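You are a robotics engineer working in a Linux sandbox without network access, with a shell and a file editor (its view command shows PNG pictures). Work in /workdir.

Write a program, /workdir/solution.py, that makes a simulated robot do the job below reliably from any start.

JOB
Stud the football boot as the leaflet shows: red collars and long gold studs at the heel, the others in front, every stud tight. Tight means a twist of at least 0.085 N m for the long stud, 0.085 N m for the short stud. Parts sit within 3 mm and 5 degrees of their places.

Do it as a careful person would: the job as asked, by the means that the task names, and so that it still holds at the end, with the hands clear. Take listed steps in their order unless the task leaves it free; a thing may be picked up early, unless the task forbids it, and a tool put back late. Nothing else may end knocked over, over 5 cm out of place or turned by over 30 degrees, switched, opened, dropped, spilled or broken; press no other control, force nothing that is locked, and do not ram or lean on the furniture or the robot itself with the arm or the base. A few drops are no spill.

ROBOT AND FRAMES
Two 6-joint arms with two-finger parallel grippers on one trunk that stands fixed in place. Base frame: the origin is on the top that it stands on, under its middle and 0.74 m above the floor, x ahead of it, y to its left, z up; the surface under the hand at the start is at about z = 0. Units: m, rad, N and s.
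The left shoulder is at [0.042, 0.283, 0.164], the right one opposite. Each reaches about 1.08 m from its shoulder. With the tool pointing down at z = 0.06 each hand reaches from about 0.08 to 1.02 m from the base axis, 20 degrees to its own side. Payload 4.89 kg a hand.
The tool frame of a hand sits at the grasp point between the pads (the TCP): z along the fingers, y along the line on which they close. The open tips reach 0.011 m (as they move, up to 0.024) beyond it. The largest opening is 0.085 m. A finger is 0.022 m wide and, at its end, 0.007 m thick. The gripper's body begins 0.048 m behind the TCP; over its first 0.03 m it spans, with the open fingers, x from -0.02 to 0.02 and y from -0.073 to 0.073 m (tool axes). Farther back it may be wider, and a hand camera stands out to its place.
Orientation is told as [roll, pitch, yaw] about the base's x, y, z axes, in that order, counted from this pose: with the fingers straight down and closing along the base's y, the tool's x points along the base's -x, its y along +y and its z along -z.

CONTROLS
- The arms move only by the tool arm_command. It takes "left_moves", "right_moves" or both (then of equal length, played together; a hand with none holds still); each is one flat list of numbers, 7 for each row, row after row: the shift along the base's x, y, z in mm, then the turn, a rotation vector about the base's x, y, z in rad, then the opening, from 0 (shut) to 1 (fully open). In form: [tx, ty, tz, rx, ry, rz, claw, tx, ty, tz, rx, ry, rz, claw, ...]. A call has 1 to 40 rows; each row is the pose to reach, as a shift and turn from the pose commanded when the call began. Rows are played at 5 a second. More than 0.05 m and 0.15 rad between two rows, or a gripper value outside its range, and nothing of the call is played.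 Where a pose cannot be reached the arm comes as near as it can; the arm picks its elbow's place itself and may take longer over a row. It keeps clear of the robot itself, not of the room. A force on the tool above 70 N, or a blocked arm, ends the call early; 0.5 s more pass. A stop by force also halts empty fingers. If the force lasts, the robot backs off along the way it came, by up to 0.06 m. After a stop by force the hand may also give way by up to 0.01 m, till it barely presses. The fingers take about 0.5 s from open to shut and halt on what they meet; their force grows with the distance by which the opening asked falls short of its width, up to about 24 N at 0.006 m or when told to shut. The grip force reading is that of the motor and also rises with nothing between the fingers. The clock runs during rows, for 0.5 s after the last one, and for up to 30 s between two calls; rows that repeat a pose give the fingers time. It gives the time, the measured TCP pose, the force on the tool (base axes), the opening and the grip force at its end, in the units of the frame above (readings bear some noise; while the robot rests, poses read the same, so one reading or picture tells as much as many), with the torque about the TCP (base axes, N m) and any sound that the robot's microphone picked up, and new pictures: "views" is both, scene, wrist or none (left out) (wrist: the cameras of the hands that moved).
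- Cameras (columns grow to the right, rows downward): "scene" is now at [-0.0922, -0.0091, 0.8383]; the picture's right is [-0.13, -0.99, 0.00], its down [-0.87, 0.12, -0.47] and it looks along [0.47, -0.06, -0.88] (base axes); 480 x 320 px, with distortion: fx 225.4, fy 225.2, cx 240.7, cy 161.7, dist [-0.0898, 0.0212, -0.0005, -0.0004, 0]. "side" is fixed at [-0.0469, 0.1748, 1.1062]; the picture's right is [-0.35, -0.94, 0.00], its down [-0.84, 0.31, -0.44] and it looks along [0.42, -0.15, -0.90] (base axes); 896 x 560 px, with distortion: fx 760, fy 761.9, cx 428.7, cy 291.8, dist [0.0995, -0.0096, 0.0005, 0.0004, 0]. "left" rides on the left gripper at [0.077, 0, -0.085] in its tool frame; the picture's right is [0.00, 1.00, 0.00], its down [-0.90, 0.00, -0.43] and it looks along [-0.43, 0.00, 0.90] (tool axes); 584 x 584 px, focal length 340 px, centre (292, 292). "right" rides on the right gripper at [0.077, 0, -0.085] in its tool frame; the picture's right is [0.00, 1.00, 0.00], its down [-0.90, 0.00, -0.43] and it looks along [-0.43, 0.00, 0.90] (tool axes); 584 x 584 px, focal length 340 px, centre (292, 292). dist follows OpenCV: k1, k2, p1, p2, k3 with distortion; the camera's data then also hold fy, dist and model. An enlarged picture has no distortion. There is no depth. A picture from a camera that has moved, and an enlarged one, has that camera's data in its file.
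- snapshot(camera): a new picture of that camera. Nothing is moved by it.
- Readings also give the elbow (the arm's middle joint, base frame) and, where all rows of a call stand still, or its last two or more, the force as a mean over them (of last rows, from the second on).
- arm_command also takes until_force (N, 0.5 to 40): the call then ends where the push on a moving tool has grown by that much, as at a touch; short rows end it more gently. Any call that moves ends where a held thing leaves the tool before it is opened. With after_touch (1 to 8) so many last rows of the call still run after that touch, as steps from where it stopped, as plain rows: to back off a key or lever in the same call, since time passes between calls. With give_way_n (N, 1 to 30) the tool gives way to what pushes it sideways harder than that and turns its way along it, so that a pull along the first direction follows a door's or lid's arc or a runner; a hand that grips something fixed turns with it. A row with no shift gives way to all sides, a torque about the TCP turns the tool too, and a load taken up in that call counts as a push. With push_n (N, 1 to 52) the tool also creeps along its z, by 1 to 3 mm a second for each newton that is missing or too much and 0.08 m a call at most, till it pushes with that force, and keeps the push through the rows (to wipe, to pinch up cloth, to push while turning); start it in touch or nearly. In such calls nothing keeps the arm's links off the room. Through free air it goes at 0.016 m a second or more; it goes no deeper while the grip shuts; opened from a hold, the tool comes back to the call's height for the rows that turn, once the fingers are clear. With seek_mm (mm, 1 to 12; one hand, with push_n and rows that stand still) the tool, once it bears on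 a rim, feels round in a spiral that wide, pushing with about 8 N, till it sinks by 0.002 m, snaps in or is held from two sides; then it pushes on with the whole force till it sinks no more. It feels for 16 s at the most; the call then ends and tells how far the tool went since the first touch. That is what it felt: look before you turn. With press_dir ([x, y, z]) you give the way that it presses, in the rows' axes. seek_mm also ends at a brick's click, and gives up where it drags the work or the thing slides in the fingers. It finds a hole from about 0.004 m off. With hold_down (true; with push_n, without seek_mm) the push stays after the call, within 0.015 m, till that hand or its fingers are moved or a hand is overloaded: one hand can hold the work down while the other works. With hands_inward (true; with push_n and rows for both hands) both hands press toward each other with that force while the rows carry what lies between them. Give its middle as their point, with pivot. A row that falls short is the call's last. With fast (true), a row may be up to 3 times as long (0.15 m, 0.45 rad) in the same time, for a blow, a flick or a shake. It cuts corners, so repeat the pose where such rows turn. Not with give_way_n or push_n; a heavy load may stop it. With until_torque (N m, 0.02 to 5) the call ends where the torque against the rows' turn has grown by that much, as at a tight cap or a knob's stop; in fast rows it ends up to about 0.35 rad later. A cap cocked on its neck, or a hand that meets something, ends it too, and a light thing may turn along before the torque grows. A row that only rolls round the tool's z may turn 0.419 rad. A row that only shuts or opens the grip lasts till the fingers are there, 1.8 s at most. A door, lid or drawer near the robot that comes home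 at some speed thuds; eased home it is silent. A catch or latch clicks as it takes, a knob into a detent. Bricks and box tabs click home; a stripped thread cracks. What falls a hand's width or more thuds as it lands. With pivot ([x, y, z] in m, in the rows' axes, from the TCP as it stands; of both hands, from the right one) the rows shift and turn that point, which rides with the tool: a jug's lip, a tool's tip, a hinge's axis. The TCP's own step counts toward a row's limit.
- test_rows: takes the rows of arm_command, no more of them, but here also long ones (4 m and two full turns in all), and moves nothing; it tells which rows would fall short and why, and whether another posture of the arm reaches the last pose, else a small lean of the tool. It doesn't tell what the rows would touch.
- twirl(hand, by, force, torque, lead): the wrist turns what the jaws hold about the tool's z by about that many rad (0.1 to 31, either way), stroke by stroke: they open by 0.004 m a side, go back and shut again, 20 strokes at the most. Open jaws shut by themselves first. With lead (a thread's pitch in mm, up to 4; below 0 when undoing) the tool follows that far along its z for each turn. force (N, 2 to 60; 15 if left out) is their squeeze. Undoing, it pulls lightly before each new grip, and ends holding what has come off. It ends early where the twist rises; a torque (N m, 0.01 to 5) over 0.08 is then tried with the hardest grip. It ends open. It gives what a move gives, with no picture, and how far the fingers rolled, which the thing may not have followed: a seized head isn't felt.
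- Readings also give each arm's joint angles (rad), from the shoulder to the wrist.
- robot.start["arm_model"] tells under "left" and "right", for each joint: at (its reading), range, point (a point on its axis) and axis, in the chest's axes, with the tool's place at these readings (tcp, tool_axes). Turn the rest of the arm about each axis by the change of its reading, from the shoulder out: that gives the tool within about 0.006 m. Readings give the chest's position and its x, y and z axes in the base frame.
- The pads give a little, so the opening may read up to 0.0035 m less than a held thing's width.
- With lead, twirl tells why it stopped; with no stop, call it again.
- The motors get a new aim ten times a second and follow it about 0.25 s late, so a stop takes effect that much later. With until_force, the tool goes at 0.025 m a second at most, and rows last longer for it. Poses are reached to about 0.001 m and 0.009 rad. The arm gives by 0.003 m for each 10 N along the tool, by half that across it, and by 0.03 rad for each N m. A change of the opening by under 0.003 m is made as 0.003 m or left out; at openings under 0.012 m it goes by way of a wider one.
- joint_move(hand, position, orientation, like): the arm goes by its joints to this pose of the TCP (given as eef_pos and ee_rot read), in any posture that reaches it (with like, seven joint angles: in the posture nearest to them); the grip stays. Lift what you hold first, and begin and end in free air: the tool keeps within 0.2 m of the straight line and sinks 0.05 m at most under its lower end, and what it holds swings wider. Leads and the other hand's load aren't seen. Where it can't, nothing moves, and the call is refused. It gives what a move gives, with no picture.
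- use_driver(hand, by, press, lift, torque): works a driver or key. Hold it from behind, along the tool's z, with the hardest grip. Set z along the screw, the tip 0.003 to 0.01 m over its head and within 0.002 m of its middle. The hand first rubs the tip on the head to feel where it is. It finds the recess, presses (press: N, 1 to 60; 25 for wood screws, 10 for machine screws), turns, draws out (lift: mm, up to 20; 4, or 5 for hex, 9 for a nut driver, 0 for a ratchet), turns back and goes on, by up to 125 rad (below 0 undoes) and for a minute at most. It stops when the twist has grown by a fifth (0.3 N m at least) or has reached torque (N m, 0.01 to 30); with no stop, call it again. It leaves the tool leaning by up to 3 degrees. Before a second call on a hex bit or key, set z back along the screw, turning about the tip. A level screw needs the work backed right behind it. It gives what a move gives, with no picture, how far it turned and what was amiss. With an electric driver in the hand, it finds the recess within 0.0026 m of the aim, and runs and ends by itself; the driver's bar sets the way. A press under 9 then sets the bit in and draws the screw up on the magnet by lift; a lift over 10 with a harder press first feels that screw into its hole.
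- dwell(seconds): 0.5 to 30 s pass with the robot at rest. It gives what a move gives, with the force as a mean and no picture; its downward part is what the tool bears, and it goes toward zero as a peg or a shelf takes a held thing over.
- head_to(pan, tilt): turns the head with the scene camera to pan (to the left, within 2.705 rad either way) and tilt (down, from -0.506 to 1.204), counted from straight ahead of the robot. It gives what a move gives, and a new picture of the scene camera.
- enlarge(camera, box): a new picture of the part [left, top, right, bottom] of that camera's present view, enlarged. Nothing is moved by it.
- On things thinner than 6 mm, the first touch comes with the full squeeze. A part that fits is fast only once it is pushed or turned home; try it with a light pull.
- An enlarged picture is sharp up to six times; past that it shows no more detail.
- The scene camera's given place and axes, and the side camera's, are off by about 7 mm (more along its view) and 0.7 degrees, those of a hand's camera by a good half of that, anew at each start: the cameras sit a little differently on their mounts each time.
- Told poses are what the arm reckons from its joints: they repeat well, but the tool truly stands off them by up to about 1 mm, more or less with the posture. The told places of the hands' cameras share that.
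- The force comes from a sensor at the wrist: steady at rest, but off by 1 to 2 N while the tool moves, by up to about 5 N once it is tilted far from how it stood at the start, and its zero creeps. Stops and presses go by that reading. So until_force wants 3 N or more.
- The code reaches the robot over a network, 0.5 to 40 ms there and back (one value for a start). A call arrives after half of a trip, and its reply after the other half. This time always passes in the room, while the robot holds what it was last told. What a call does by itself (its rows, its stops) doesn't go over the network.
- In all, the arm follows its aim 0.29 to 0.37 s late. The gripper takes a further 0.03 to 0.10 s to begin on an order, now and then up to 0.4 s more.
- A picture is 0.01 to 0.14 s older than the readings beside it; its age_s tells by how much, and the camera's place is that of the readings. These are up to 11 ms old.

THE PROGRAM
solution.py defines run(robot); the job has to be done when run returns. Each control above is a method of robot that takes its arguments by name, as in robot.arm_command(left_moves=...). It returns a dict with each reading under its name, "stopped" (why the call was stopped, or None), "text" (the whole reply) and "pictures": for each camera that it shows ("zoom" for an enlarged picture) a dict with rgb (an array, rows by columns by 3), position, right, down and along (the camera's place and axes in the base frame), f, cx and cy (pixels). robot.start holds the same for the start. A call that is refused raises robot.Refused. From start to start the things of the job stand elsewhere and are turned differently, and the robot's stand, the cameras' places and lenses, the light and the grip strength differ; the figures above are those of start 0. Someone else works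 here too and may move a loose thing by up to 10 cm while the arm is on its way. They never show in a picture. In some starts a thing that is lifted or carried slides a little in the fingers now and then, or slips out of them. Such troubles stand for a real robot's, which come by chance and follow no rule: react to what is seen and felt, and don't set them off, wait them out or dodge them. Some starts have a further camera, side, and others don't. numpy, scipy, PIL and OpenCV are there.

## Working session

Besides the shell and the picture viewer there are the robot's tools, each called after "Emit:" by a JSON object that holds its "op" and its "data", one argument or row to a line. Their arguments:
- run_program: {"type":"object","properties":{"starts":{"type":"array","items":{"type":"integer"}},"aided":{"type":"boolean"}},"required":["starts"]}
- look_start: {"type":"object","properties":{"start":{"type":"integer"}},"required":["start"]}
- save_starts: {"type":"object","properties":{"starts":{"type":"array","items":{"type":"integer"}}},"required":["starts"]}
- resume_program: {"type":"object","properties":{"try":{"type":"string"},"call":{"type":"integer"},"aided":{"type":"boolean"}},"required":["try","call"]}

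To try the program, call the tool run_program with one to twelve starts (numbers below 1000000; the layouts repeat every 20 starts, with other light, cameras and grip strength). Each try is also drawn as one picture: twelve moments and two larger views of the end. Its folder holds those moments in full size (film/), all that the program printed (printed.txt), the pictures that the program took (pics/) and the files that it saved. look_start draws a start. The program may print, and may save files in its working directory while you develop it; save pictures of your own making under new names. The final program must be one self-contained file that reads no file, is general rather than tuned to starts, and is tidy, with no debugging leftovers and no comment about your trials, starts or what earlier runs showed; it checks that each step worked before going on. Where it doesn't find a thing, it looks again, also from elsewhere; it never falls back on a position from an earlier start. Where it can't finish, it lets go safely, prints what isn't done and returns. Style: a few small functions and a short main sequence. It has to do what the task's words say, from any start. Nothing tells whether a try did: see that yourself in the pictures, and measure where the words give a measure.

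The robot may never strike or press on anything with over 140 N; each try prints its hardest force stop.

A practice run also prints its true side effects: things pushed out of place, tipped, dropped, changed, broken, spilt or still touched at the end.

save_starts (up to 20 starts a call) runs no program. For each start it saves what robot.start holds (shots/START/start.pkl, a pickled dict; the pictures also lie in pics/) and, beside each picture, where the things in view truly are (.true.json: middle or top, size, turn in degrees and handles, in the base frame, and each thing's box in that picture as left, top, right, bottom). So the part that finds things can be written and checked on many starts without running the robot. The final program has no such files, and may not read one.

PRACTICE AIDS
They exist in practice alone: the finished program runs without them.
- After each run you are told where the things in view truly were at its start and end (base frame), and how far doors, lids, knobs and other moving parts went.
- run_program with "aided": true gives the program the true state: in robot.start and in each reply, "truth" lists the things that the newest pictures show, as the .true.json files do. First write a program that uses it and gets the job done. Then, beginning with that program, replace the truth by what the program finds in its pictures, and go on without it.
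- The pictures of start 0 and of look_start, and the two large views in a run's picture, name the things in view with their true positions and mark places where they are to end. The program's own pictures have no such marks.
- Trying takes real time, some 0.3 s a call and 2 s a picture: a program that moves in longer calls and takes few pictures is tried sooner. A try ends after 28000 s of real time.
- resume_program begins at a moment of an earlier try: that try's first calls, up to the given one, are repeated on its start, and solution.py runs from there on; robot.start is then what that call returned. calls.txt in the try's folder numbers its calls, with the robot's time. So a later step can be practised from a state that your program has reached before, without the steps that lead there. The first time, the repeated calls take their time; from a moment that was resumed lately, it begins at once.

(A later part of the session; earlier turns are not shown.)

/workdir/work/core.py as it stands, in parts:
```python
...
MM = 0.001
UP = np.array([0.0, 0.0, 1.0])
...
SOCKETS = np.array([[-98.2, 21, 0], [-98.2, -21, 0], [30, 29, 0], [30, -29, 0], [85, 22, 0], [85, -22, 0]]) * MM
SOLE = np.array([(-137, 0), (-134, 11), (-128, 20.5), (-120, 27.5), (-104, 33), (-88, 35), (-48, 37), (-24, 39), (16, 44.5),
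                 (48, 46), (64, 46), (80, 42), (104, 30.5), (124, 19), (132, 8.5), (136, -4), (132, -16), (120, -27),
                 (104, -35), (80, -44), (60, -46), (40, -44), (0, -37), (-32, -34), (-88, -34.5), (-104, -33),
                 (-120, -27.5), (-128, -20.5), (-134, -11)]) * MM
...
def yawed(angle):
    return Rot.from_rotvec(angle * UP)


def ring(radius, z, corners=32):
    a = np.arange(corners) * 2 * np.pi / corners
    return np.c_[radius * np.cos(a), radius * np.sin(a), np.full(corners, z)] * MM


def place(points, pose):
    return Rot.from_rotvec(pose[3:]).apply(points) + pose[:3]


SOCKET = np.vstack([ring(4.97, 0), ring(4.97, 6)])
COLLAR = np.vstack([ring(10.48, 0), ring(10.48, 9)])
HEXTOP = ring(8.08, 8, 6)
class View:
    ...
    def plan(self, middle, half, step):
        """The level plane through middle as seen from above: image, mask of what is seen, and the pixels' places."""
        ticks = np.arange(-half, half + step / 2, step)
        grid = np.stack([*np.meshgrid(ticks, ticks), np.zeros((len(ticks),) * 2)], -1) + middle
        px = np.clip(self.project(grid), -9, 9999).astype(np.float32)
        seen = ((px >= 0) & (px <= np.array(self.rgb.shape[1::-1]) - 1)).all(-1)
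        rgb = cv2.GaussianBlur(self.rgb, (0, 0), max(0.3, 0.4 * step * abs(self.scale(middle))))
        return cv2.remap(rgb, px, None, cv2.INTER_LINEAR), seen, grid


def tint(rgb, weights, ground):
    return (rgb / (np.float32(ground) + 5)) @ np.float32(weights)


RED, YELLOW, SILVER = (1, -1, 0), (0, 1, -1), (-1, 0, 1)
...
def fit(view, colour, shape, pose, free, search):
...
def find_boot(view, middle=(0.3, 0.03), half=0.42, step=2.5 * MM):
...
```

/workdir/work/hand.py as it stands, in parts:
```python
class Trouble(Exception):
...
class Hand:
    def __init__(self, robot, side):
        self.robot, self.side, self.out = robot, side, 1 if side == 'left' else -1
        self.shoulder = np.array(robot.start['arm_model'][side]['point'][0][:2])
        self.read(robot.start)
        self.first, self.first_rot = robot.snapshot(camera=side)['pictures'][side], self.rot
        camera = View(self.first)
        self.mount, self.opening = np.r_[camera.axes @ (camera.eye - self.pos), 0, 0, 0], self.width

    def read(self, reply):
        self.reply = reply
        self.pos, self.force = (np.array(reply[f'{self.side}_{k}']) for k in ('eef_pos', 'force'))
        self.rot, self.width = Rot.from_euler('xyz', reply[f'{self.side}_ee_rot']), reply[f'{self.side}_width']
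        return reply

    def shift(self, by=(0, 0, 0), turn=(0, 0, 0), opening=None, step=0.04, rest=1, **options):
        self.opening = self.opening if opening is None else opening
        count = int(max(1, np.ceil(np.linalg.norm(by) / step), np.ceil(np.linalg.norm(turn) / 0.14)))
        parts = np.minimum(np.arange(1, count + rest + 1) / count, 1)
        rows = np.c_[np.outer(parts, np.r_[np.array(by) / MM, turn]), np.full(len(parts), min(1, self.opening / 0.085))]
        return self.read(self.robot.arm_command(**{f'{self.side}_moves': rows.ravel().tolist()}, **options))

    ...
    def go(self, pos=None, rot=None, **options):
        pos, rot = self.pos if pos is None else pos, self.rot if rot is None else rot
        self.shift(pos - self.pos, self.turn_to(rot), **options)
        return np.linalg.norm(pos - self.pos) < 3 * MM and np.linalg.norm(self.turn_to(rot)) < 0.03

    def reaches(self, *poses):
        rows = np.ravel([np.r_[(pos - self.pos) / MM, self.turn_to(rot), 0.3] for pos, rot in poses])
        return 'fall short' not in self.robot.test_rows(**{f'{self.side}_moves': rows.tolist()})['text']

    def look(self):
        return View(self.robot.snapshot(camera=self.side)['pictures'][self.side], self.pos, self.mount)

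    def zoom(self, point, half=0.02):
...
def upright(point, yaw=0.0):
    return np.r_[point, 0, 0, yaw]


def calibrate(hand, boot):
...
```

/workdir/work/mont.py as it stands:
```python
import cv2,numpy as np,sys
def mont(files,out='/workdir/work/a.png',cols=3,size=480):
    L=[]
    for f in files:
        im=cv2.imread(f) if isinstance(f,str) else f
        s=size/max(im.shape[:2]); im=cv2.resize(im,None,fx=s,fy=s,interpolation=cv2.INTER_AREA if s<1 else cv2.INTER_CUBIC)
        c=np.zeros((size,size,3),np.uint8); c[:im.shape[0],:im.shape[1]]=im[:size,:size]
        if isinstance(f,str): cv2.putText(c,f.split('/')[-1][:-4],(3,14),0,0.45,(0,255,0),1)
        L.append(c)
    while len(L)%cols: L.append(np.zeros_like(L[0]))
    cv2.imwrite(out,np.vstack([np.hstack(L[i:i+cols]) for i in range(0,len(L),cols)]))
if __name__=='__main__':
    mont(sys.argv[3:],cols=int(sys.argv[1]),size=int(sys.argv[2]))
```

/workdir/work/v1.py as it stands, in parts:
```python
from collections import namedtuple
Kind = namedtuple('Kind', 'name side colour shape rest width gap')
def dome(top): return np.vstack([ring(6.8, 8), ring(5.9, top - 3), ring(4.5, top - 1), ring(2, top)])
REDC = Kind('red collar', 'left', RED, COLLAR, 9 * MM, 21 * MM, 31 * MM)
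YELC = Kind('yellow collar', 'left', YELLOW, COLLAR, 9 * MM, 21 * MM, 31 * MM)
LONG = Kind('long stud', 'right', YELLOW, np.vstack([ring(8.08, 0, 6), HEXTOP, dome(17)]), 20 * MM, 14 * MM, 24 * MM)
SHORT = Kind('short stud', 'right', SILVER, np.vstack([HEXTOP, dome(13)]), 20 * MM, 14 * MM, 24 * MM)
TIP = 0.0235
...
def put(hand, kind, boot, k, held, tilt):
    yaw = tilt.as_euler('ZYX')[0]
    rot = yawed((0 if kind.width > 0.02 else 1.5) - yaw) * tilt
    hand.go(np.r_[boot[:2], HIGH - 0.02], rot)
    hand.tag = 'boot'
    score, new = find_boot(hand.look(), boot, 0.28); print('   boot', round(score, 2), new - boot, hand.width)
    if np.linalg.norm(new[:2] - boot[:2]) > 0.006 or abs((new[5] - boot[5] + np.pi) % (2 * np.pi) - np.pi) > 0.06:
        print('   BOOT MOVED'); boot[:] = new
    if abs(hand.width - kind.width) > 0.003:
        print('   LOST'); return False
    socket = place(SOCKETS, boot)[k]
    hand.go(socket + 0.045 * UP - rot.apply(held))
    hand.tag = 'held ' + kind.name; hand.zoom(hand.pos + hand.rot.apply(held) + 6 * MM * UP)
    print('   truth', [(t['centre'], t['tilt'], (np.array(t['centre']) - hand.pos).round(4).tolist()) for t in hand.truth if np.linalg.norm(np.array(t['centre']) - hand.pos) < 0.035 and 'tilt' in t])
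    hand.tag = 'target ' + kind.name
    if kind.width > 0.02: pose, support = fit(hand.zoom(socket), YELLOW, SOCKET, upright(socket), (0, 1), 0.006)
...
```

View /workdir/work/a.png

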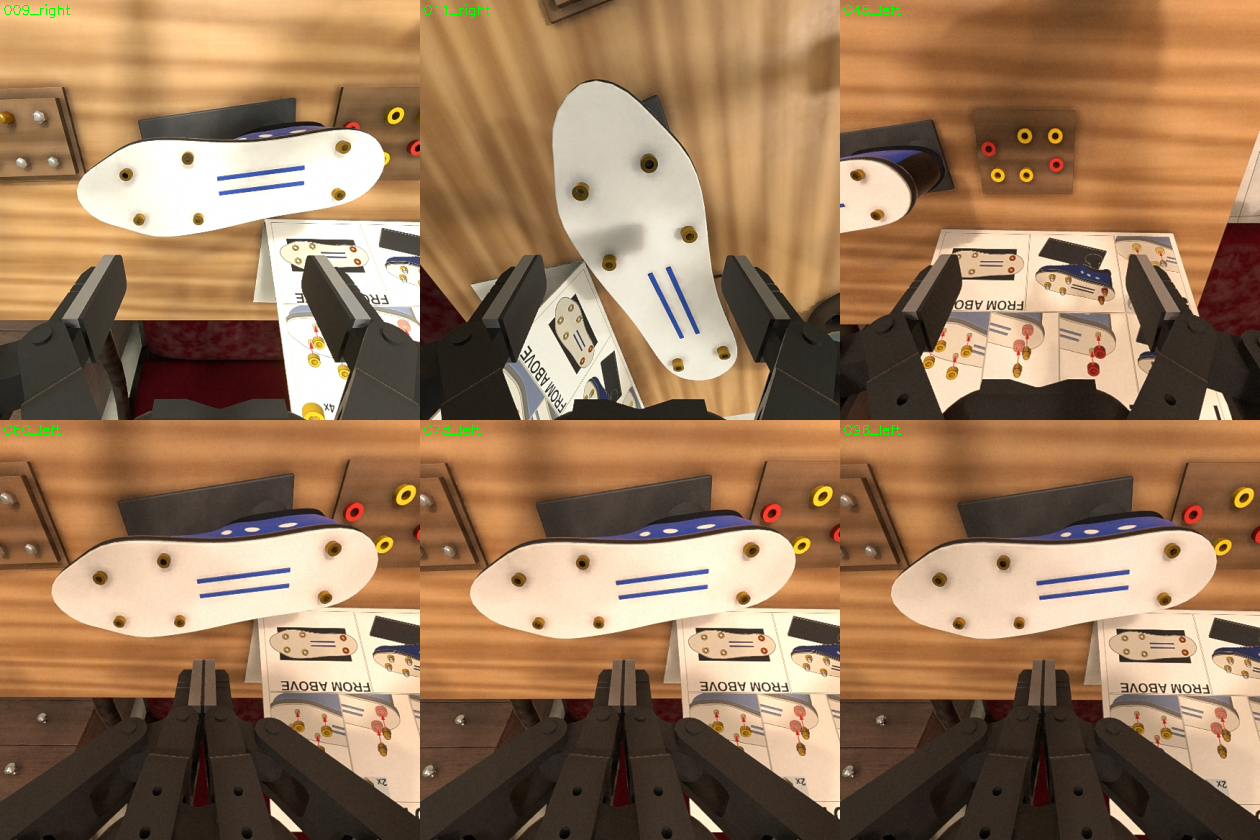

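```bash
cd /workdir; cat > work/v2.py <<'E'

from collections import namedtuple
Kind = namedtuple('Kind', 'name side colour shape rest width')
def dome(top): return np.vstack([ring(6.8, 8), ring(5.9, top - 3), ring(4.5, top - 1), ring(2, top)])
REDC = Kind('red collar', 'left', RED, COLLAR, 9 * MM, 21 * MM)
YELC = Kind('yellow collar', 'left', YELLOW, COLLAR, 9 * MM, 21 * MM)
LONG = Kind('long stud', 'right', YELLOW, np.vstack([ring(8.08, 0, 6), HEXTOP, dome(17)]), 20 * MM, 14 * MM)
SHORT = Kind('short stud', 'right', SILVER, np.vstack([HEXTOP, dome(13)]), 20 * MM, 14 * MM)
TIP = 0.0235
HIGH = 0.28
GAP = 0.010

def candidates(view, kind, middle):
    step = MM
    rgb, seen, grid = view.plan(np.r_[middle[:2], kind.rest + 8 * MM], 0.22, step)
    ground = cv2.medianBlur(rgb, 45)
    t = np.clip(tint(rgb, kind.colour, ground), -0.1, 0.5) * seen
    r = kind.width / 2 / step
    d = np.hypot(*np.mgrid[-20:21, -20:21])
    inside = (d < r) & (d > (5 if kind.width > 0.02 else -1)); outside = (d > r + 4) & (d < r + 9)
    score = cv2.filter2D(t, -1, inside / inside.sum()) - 2 * cv2.filter2D(abs(t), -1, outside / outside.sum())
    out = []
    for _ in range(8):
        _, s, _, (u, v) = cv2.minMaxLoc(score)
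        out.append((s, grid[v, u] - 8 * MM * UP)); cv2.circle(score, (u, v), 15, -9, -1)
    return out

def measure(hand, kind, point, search):
    view = hand.zoom(point + 6 * MM * UP, 0.022)
    if kind.width > 0.02:
        return fit(view, kind.colour, kind.shape, upright(point), (0, 1), search)
    return max((fit(view, kind.colour, kind.shape, upright(point, a), (0, 1, 5), search) for a in (0, 0.35, 0.7)), key=lambda f: f[1])

BODY = np.vstack([ring(41, z, 16) for z in (100, 130, 160)] + [np.array([(x, y, z) for x, ys, zs in ((-98, (-18, 18), (88, 115)), (59, (-16, 16), (85, 120)), (-16, (-68, 68), (40, 75)), (16, (-68, 68), (40, 75))) for y in ys for z in zs]) * MM])

def clearance(boot, tcp, rot):
    local = Rot.from_rotvec(boot[3:]).inv().apply(rot.apply(BODY) + tcp - boot[:3])
    return min(-cv2.pointPolygonTest(np.float32(SOLE), tuple(p[:2]), True) for p in local)

def leaning(yaw, lean): return yawed(yaw) * Rot.from_euler('y', lean)

def grip_pose(point, yaw, lean):
    rot, ahead = leaning(yaw, lean), np.clip(25 * lean, -6, 6) * MM
    return point + rot.apply([-ahead, 0, TIP]) + (11 * MM - abs(ahead)) * abs(np.sin(lean)) * UP, rot

def plan_grip(hand, boot, pose, kind):
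    yaws = np.radians(np.arange(-120, 121, 15)) if kind.width > 0.02 else (pose[5] + np.pi / 6) % (np.pi / 3) - np.pi / 6 + np.pi / 3 * np.arange(-2, 3)
    options = []
    for yaw in yaws:
        for lean in np.arange(-0.48, 0.5, 0.08):
            tcp, rot = grip_pose(pose[:3], yaw, lean)
            if np.linalg.norm((tcp + rot.apply(0.242 * UP))[:2] - hand.shoulder) > 0.25 - 0.1 * abs(lean):
                options.append((abs(yaw) + 10 * abs(lean) + 500 * max(0, 0.015 - clearance(boot, tcp, rot)), yaw, lean))
    for n, (c, yaw, lean) in enumerate(sorted(options)[:40]):
        tcp, rot = grip_pose(pose[:3], yaw, lean)
        if hand.reaches((np.r_[tcp[:2], HIGH], rot), (tcp - 0.008 * UP, rot)):
            print('   grip', n, round(c, 2), round(yaw, 2), round(lean, 2), round(clearance(boot, tcp, rot), 3))
            return yaw, lean
    raise Trouble('no grip')

def pick(hand, kind, boot):
    middle = np.array([0.33, boot[1] + hand.out * 0.25, 0.30])
    hand.go(middle, yawed(0), opening=0.085)
    hand.tag = 'survey ' + kind.name
    found = candidates(hand.look(), kind, middle - (0.04, 0, 0))
    print('   cands', [(round(s, 2), p[:2].round(3).tolist()) for s, p in found[:4]])
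    for s, point in found[:3]:
        if s < 0.2: raise Trouble('none seen')
        hand.tag = 'far ' + kind.name
        pose, support = measure(hand, kind, point, 0.004); print('   far', pose, round(support, 2))
        if support > 0.45: break
    else: raise Trouble('none confirmed')
    yaw, lean = plan_grip(hand, boot, pose, kind)
    tcp, rot = grip_pose(pose[:3], yaw, lean)
    hand.go(np.r_[tcp[:2], HIGH], rot, opening=kind.width + GAP)
    hand.tag = 'above ' + kind.name; hand.look()
    hand.go(tcp + 0.04 * UP)
    hand.tag = 'near ' + kind.name
    pose, support = measure(hand, kind, pose[:3], 0.004); print('   near', pose, round(support, 2))
    if support < 0.5: raise Trouble('gone')
    tcp, rot = grip_pose(pose[:3], yaw, lean)
    hand.go(tcp + 0.018 * UP, rot)
    hand.shift(-0.025 * UP, until_force=3); print('   touch', (hand.pos - tcp) / MM)
    if (hand.pos - tcp)[2] > 0.004: raise Trouble('touched early')
    hand.shift(1.2 * MM * UP); hand.shift(opening=0)
    held = hand.rot.inv().apply(pose[:3] - hand.pos); held[1] = 0
    print('   gripped', hand.width, held / MM)
    hand.tag = 'gripped ' + kind.name; hand.zoom(hand.pos + hand.rot.apply(held) + 6 * MM * UP); hand.inhand(kind, held)
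    hand.shift(0.02 * UP, step=0.01)
    hand.go(np.r_[hand.pos[:2], HIGH])
    if abs(hand.width - kind.width) > 0.003: raise Trouble(f'lost in lift {hand.width}')
    return held, yaw, lean

def locate(hand, boot):
    hand.go(np.r_[boot[:2], 0.36] + (0.02, 0, 0), yawed(0))
    hand.tag = 'locate'
    score, new = find_boot(hand.look(), boot, 0.3); print('   locate', round(score, 2), new - boot)
    if score < 0.42: raise Trouble('boot not seen')
    if np.linalg.norm(new[:2] - boot[:2]) > 0.006 or abs((new[5] - boot[5] + np.pi) % (2 * np.pi) - np.pi) > 0.06:
        print('   BOOT MOVED'); boot[:] = new

def put(hand, kind, boot, k, held, yaw, lean):
    collar = kind.width > 0.02
    roll = 0 if collar else 2.1
    hand.go(np.r_[boot[:2], HIGH])
    for again in range(2):
        socket = place(SOCKETS, boot)[k]
        for yaw in roll / 2 + np.array([0, 0.5, -0.5, 1, -1]):
            at = lambda yaw, height: (socket + height * UP - leaning(yaw, lean).apply(held), leaning(yaw, lean))
            if hand.reaches(at(yaw, 0.05), *[at(yaw - r, 0) for r in np.linspace(0, roll, 4)]): break
        else: raise Trouble('socket out of reach')
        hand.go(*at(yaw, 0.055))
        rot = leaning(yaw, lean)
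        hand.tag = 'held ' + kind.name; hand.zoom(hand.pos + hand.rot.apply(held) + 6 * MM * UP); hand.inhand(kind, held)
        if abs(hand.width - kind.width) > 0.003: raise Trouble(f'lost on the way {hand.width}')
        hand.tag = 'target ' + kind.name
        if collar: pose, support = fit(hand.zoom(socket), YELLOW, SOCKET, upright(socket), (0, 1), 0.008)
        else: pose, support = fit(hand.zoom(socket), RED if k < 2 else YELLOW, COLLAR, upright(socket), (0, 1), 0.008)
        print('   target', round(yaw, 2), (pose[:3] - socket) / MM, round(support, 2), hand.width)
        if support > 0.5: break
        hand.go(np.r_[hand.pos[:2], HIGH]); locate(hand, boot)
    else: raise Trouble('no target')
    height = lambda: (hand.pos + hand.rot.apply(held) - pose[:3]) / MM
    hand.go(pose[:3] + (0.014 if collar else 0.022) * UP - rot.apply(held), rot)
    hand.shift(-0.018 * UP, until_force=3); print('   down', height(), hand.width)
    if collar:
        if height()[2] > 3:
            hand.shift(push_n=6, seek_mm=4, press_dir=[0, 0, -1]); print('   seek', height())
    else:
        hand.shift(turn=-roll * UP, push_n=5, press_dir=[0, 0, -1], pivot=hand.rot.apply(held).tolist()); print('   roll', height(), hand.force)
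        hand.shift(0.005 * UP, until_force=3, step=0.001); print('   pull', height())
    hand.shift(opening=kind.width + GAP)
    hand.shift(0.045 * UP)
    hand.tag = 'done ' + kind.name; hand.zoom(socket + 0.008 * UP)
    print('   done', [(t['name'], ((np.array(t['centre']) - pose[:3]) / MM).round(1).tolist(), t['tilt']) for t in hand.truth if np.linalg.norm(np.array(t['centre']) - socket) < 0.03 and 'tilt' in t])
    hand.go(np.r_[hand.pos[:2], HIGH])

def park(hand, boot):
    hand.go(np.r_[hand.pos[:2], max(HIGH, hand.pos[2])])
    hand.go(np.array([0.33, boot[1] + 0.42 * hand.out, 0.35]), yawed(0))

def run(robot):
    hands = {s: Hand(robot, s) for s in ('left', 'right')}
    _, boot = find_boot(View(robot.start['pictures']['scene']))
    for h in hands.values(): park(h, boot)
    for s in ('right', 'left'):
        hands[s].tag = 'calib'
        boot = calibrate(hands[s], boot); park(hands[s], boot)
    for kind, sockets in ((REDC, (0, 1)), (LONG, (0, 1)), (YELC, (2, 3, 4, 5)), (SHORT, (2, 3, 4, 5))):
        hand = hands[kind.side]
        for k in sockets:
            for attempt in range(2):
                print(kind.name, k, 't', hand.reply['t'], 'call', robot.n)
                try:
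                    put(hand, kind, boot, k, *pick(hand, kind, boot))
                    break
                except Trouble as why:
                    print('   TROUBLE', why)
                    hand.go(np.r_[hand.pos[:2], max(HIGH, hand.pos[2])])
                    if abs(hand.width - kind.width) < 0.003: return
                    hand.tag = 'trouble'; robot.snapshot(camera='scene')
        park(hand, boot)
E
cat > work/dev.py <<'E'


# ---- development harness ----
import pickle as _pickle, time as _time, inspect as _inspect, builtins as _b
np.set_printoptions(suppress=True, linewidth=200, precision=4)
_LOG = []
def _inhand(h, kind, held):
    p = h.pos + h.rot.apply(held)
    T = [t for t in h.truth if t['name'].split()[0] == kind.name.split()[0] and np.linalg.norm(np.array(t['centre']) - p) < 0.03]
    _b.print('   inhand', [(h.rot.inv().apply(np.array(t['centre']) - p).round(4) * 1000).tolist() + [t['tilt']] for t in T], h.width)
Hand.inhand = _inhand
class _Spy:
    def __init__(s, robot):
        s._r, s.start, s.Refused, s.n, s.truth, s.fixed = robot, robot.start, robot.Refused, 0, [], {}
    def __getattr__(s, name):
        def call(**kw):
            s.n += 1
            r = getattr(s._r, name)(**kw)
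            fr = _inspect.stack(0)
            who = [f.function for f in fr[1:7]]
            h = next((f.frame.f_locals['self'] for f in fr[1:4] if isinstance(f.frame.f_locals.get('self'), Hand)), None)
            if r.get('pictures'):
                s.truth = r.get('truth', [])
                for t in s.truth:
                    if t['name'] in ('football boot', 'boot leaflet', 'stud board', 'collar board'):
                        now = np.r_[t.get('centre', t.get('top')), t['yaw'] / 1000]
                        if np.abs(now - s.fixed.setdefault(t['name'], now)).max() > 0.0025:
                            _b.print('   ** call', s.n, t['name'], 'moved by', (now - s.fixed[t['name']]) * 1000); s.fixed[t['name']] = now
            if h is not None: h.truth = s.truth
            if name != 'test_rows':
              _LOG.append(dict(n=s.n, call=name, who=who, kw={k: v for k, v in kw.items() if not k.endswith('moves')}, tag=getattr(h, 'tag', None),
                             side=getattr(h, 'side', None), pos=getattr(h, 'pos', None), rot=h.rot.as_rotvec() if hasattr(h, 'rot') else None,
                             mount=getattr(h, 'mount', None), reply={k: v for k, v in r.items() if k not in ('pictures',)}))
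              if r.get('stopped') and 'as much as was asked' not in r['stopped'] and name != 'twirl': _b.print('   !! call', s.n, who[:4], r['stopped'][:200])
              snd = [l[:200] for l in r['text'].split('\n') if 'sound' in l or 'heard' in l or 'out of reach' in l]
              if snd: _b.print('   !! call', s.n, who[:4], snd)
            return r
        return call
_run = run
def run(robot):
    t0 = _time.time()
    out = open('out.txt', 'w')
    import sys
    keep, sys.stdout = sys.stdout, out
    try:
        _run(_Spy(robot))
    except Exception:
        import traceback; traceback.print_exc(file=out); traceback.print_exc(file=keep)
    finally:
        sys.stdout = keep; out.close()
        _pickle.dump(_LOG, open('log.pkl', 'wb')); _b.print('real time', round(_time.time() - t0))
        _b.print(''.join(l for l in open('out.txt') if any(w in l for w in ('TROUBLE', '**', 'NOT DONE')))[:700])
E
cat > work/lg.py <<'E'
import sys,pickle,json,glob,os; sys.path.insert(0,'/workdir/work')
import numpy as np, cv2
from mont import mont
np.set_printoptions(suppress=True, linewidth=200, precision=4)
def rundir(n):
    n=n if isinstance(n,tuple) else (n,'*')
    return glob.glob(f'/workdir/runs/{int(n[0]):03d}_start{n[1]}')[0]
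def runs(n): return sorted((n,int(d.split('start')[1])) for d in glob.glob(f'/workdir/runs/{int(n):03d}_start*'))
def log(n):
    L=pickle.load(open(rundir(n)+'/log.pkl','rb'))
    F=sorted((f for f in glob.glob(rundir(n)+'/pics/*.png') if not os.path.basename(f).startswith('000')),key=lambda f:int(os.path.basename(f).split('_')[0]))
    P=[e for e in L if e['call'] in('snapshot','enlarge','head_to')]
    for e,f in zip(P[::-1],F[::-1]): e['file']=f
    return L
def pic(e):
    f=e['file']
    p={k:(np.array(v) if isinstance(v,list) else v) for k,v in json.load(open(f[:-4]+'.json')).items()}
    p['rgb']=cv2.imread(f)[:,:,::-1].copy(); p['file']=f; return p
def shots(n,tag=''): return [e for e in log(n) if e['call'] in('snapshot','enlarge') and (tag in (e['tag'] or '') or tag in ' '.join(e['who']))]
E
python3 - <<'E'
import re
s=open('/workdir/work/core.py').read()
s=s.replace("""        seen = ((px >= 0) & (px <= np.array(self.rgb.shape[1::-1]) - 1)).all(-1)
""","""        seen = ((px >= 0) & (px <= np.array(self.rgb.shape[1::-1]) - 1)).all(-1)
        if self.tcp is not None:
            seen &= px[..., 1] < 350 + 0.25 * abs(px[..., 0] - 292)
""")
open('/workdir/work/core.py','w').write(s)
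E
cat work/core.py work/hand.py work/v2.py work/dev.py > solution.py; python3 -c "import solution"
```

```text
(no output)
```

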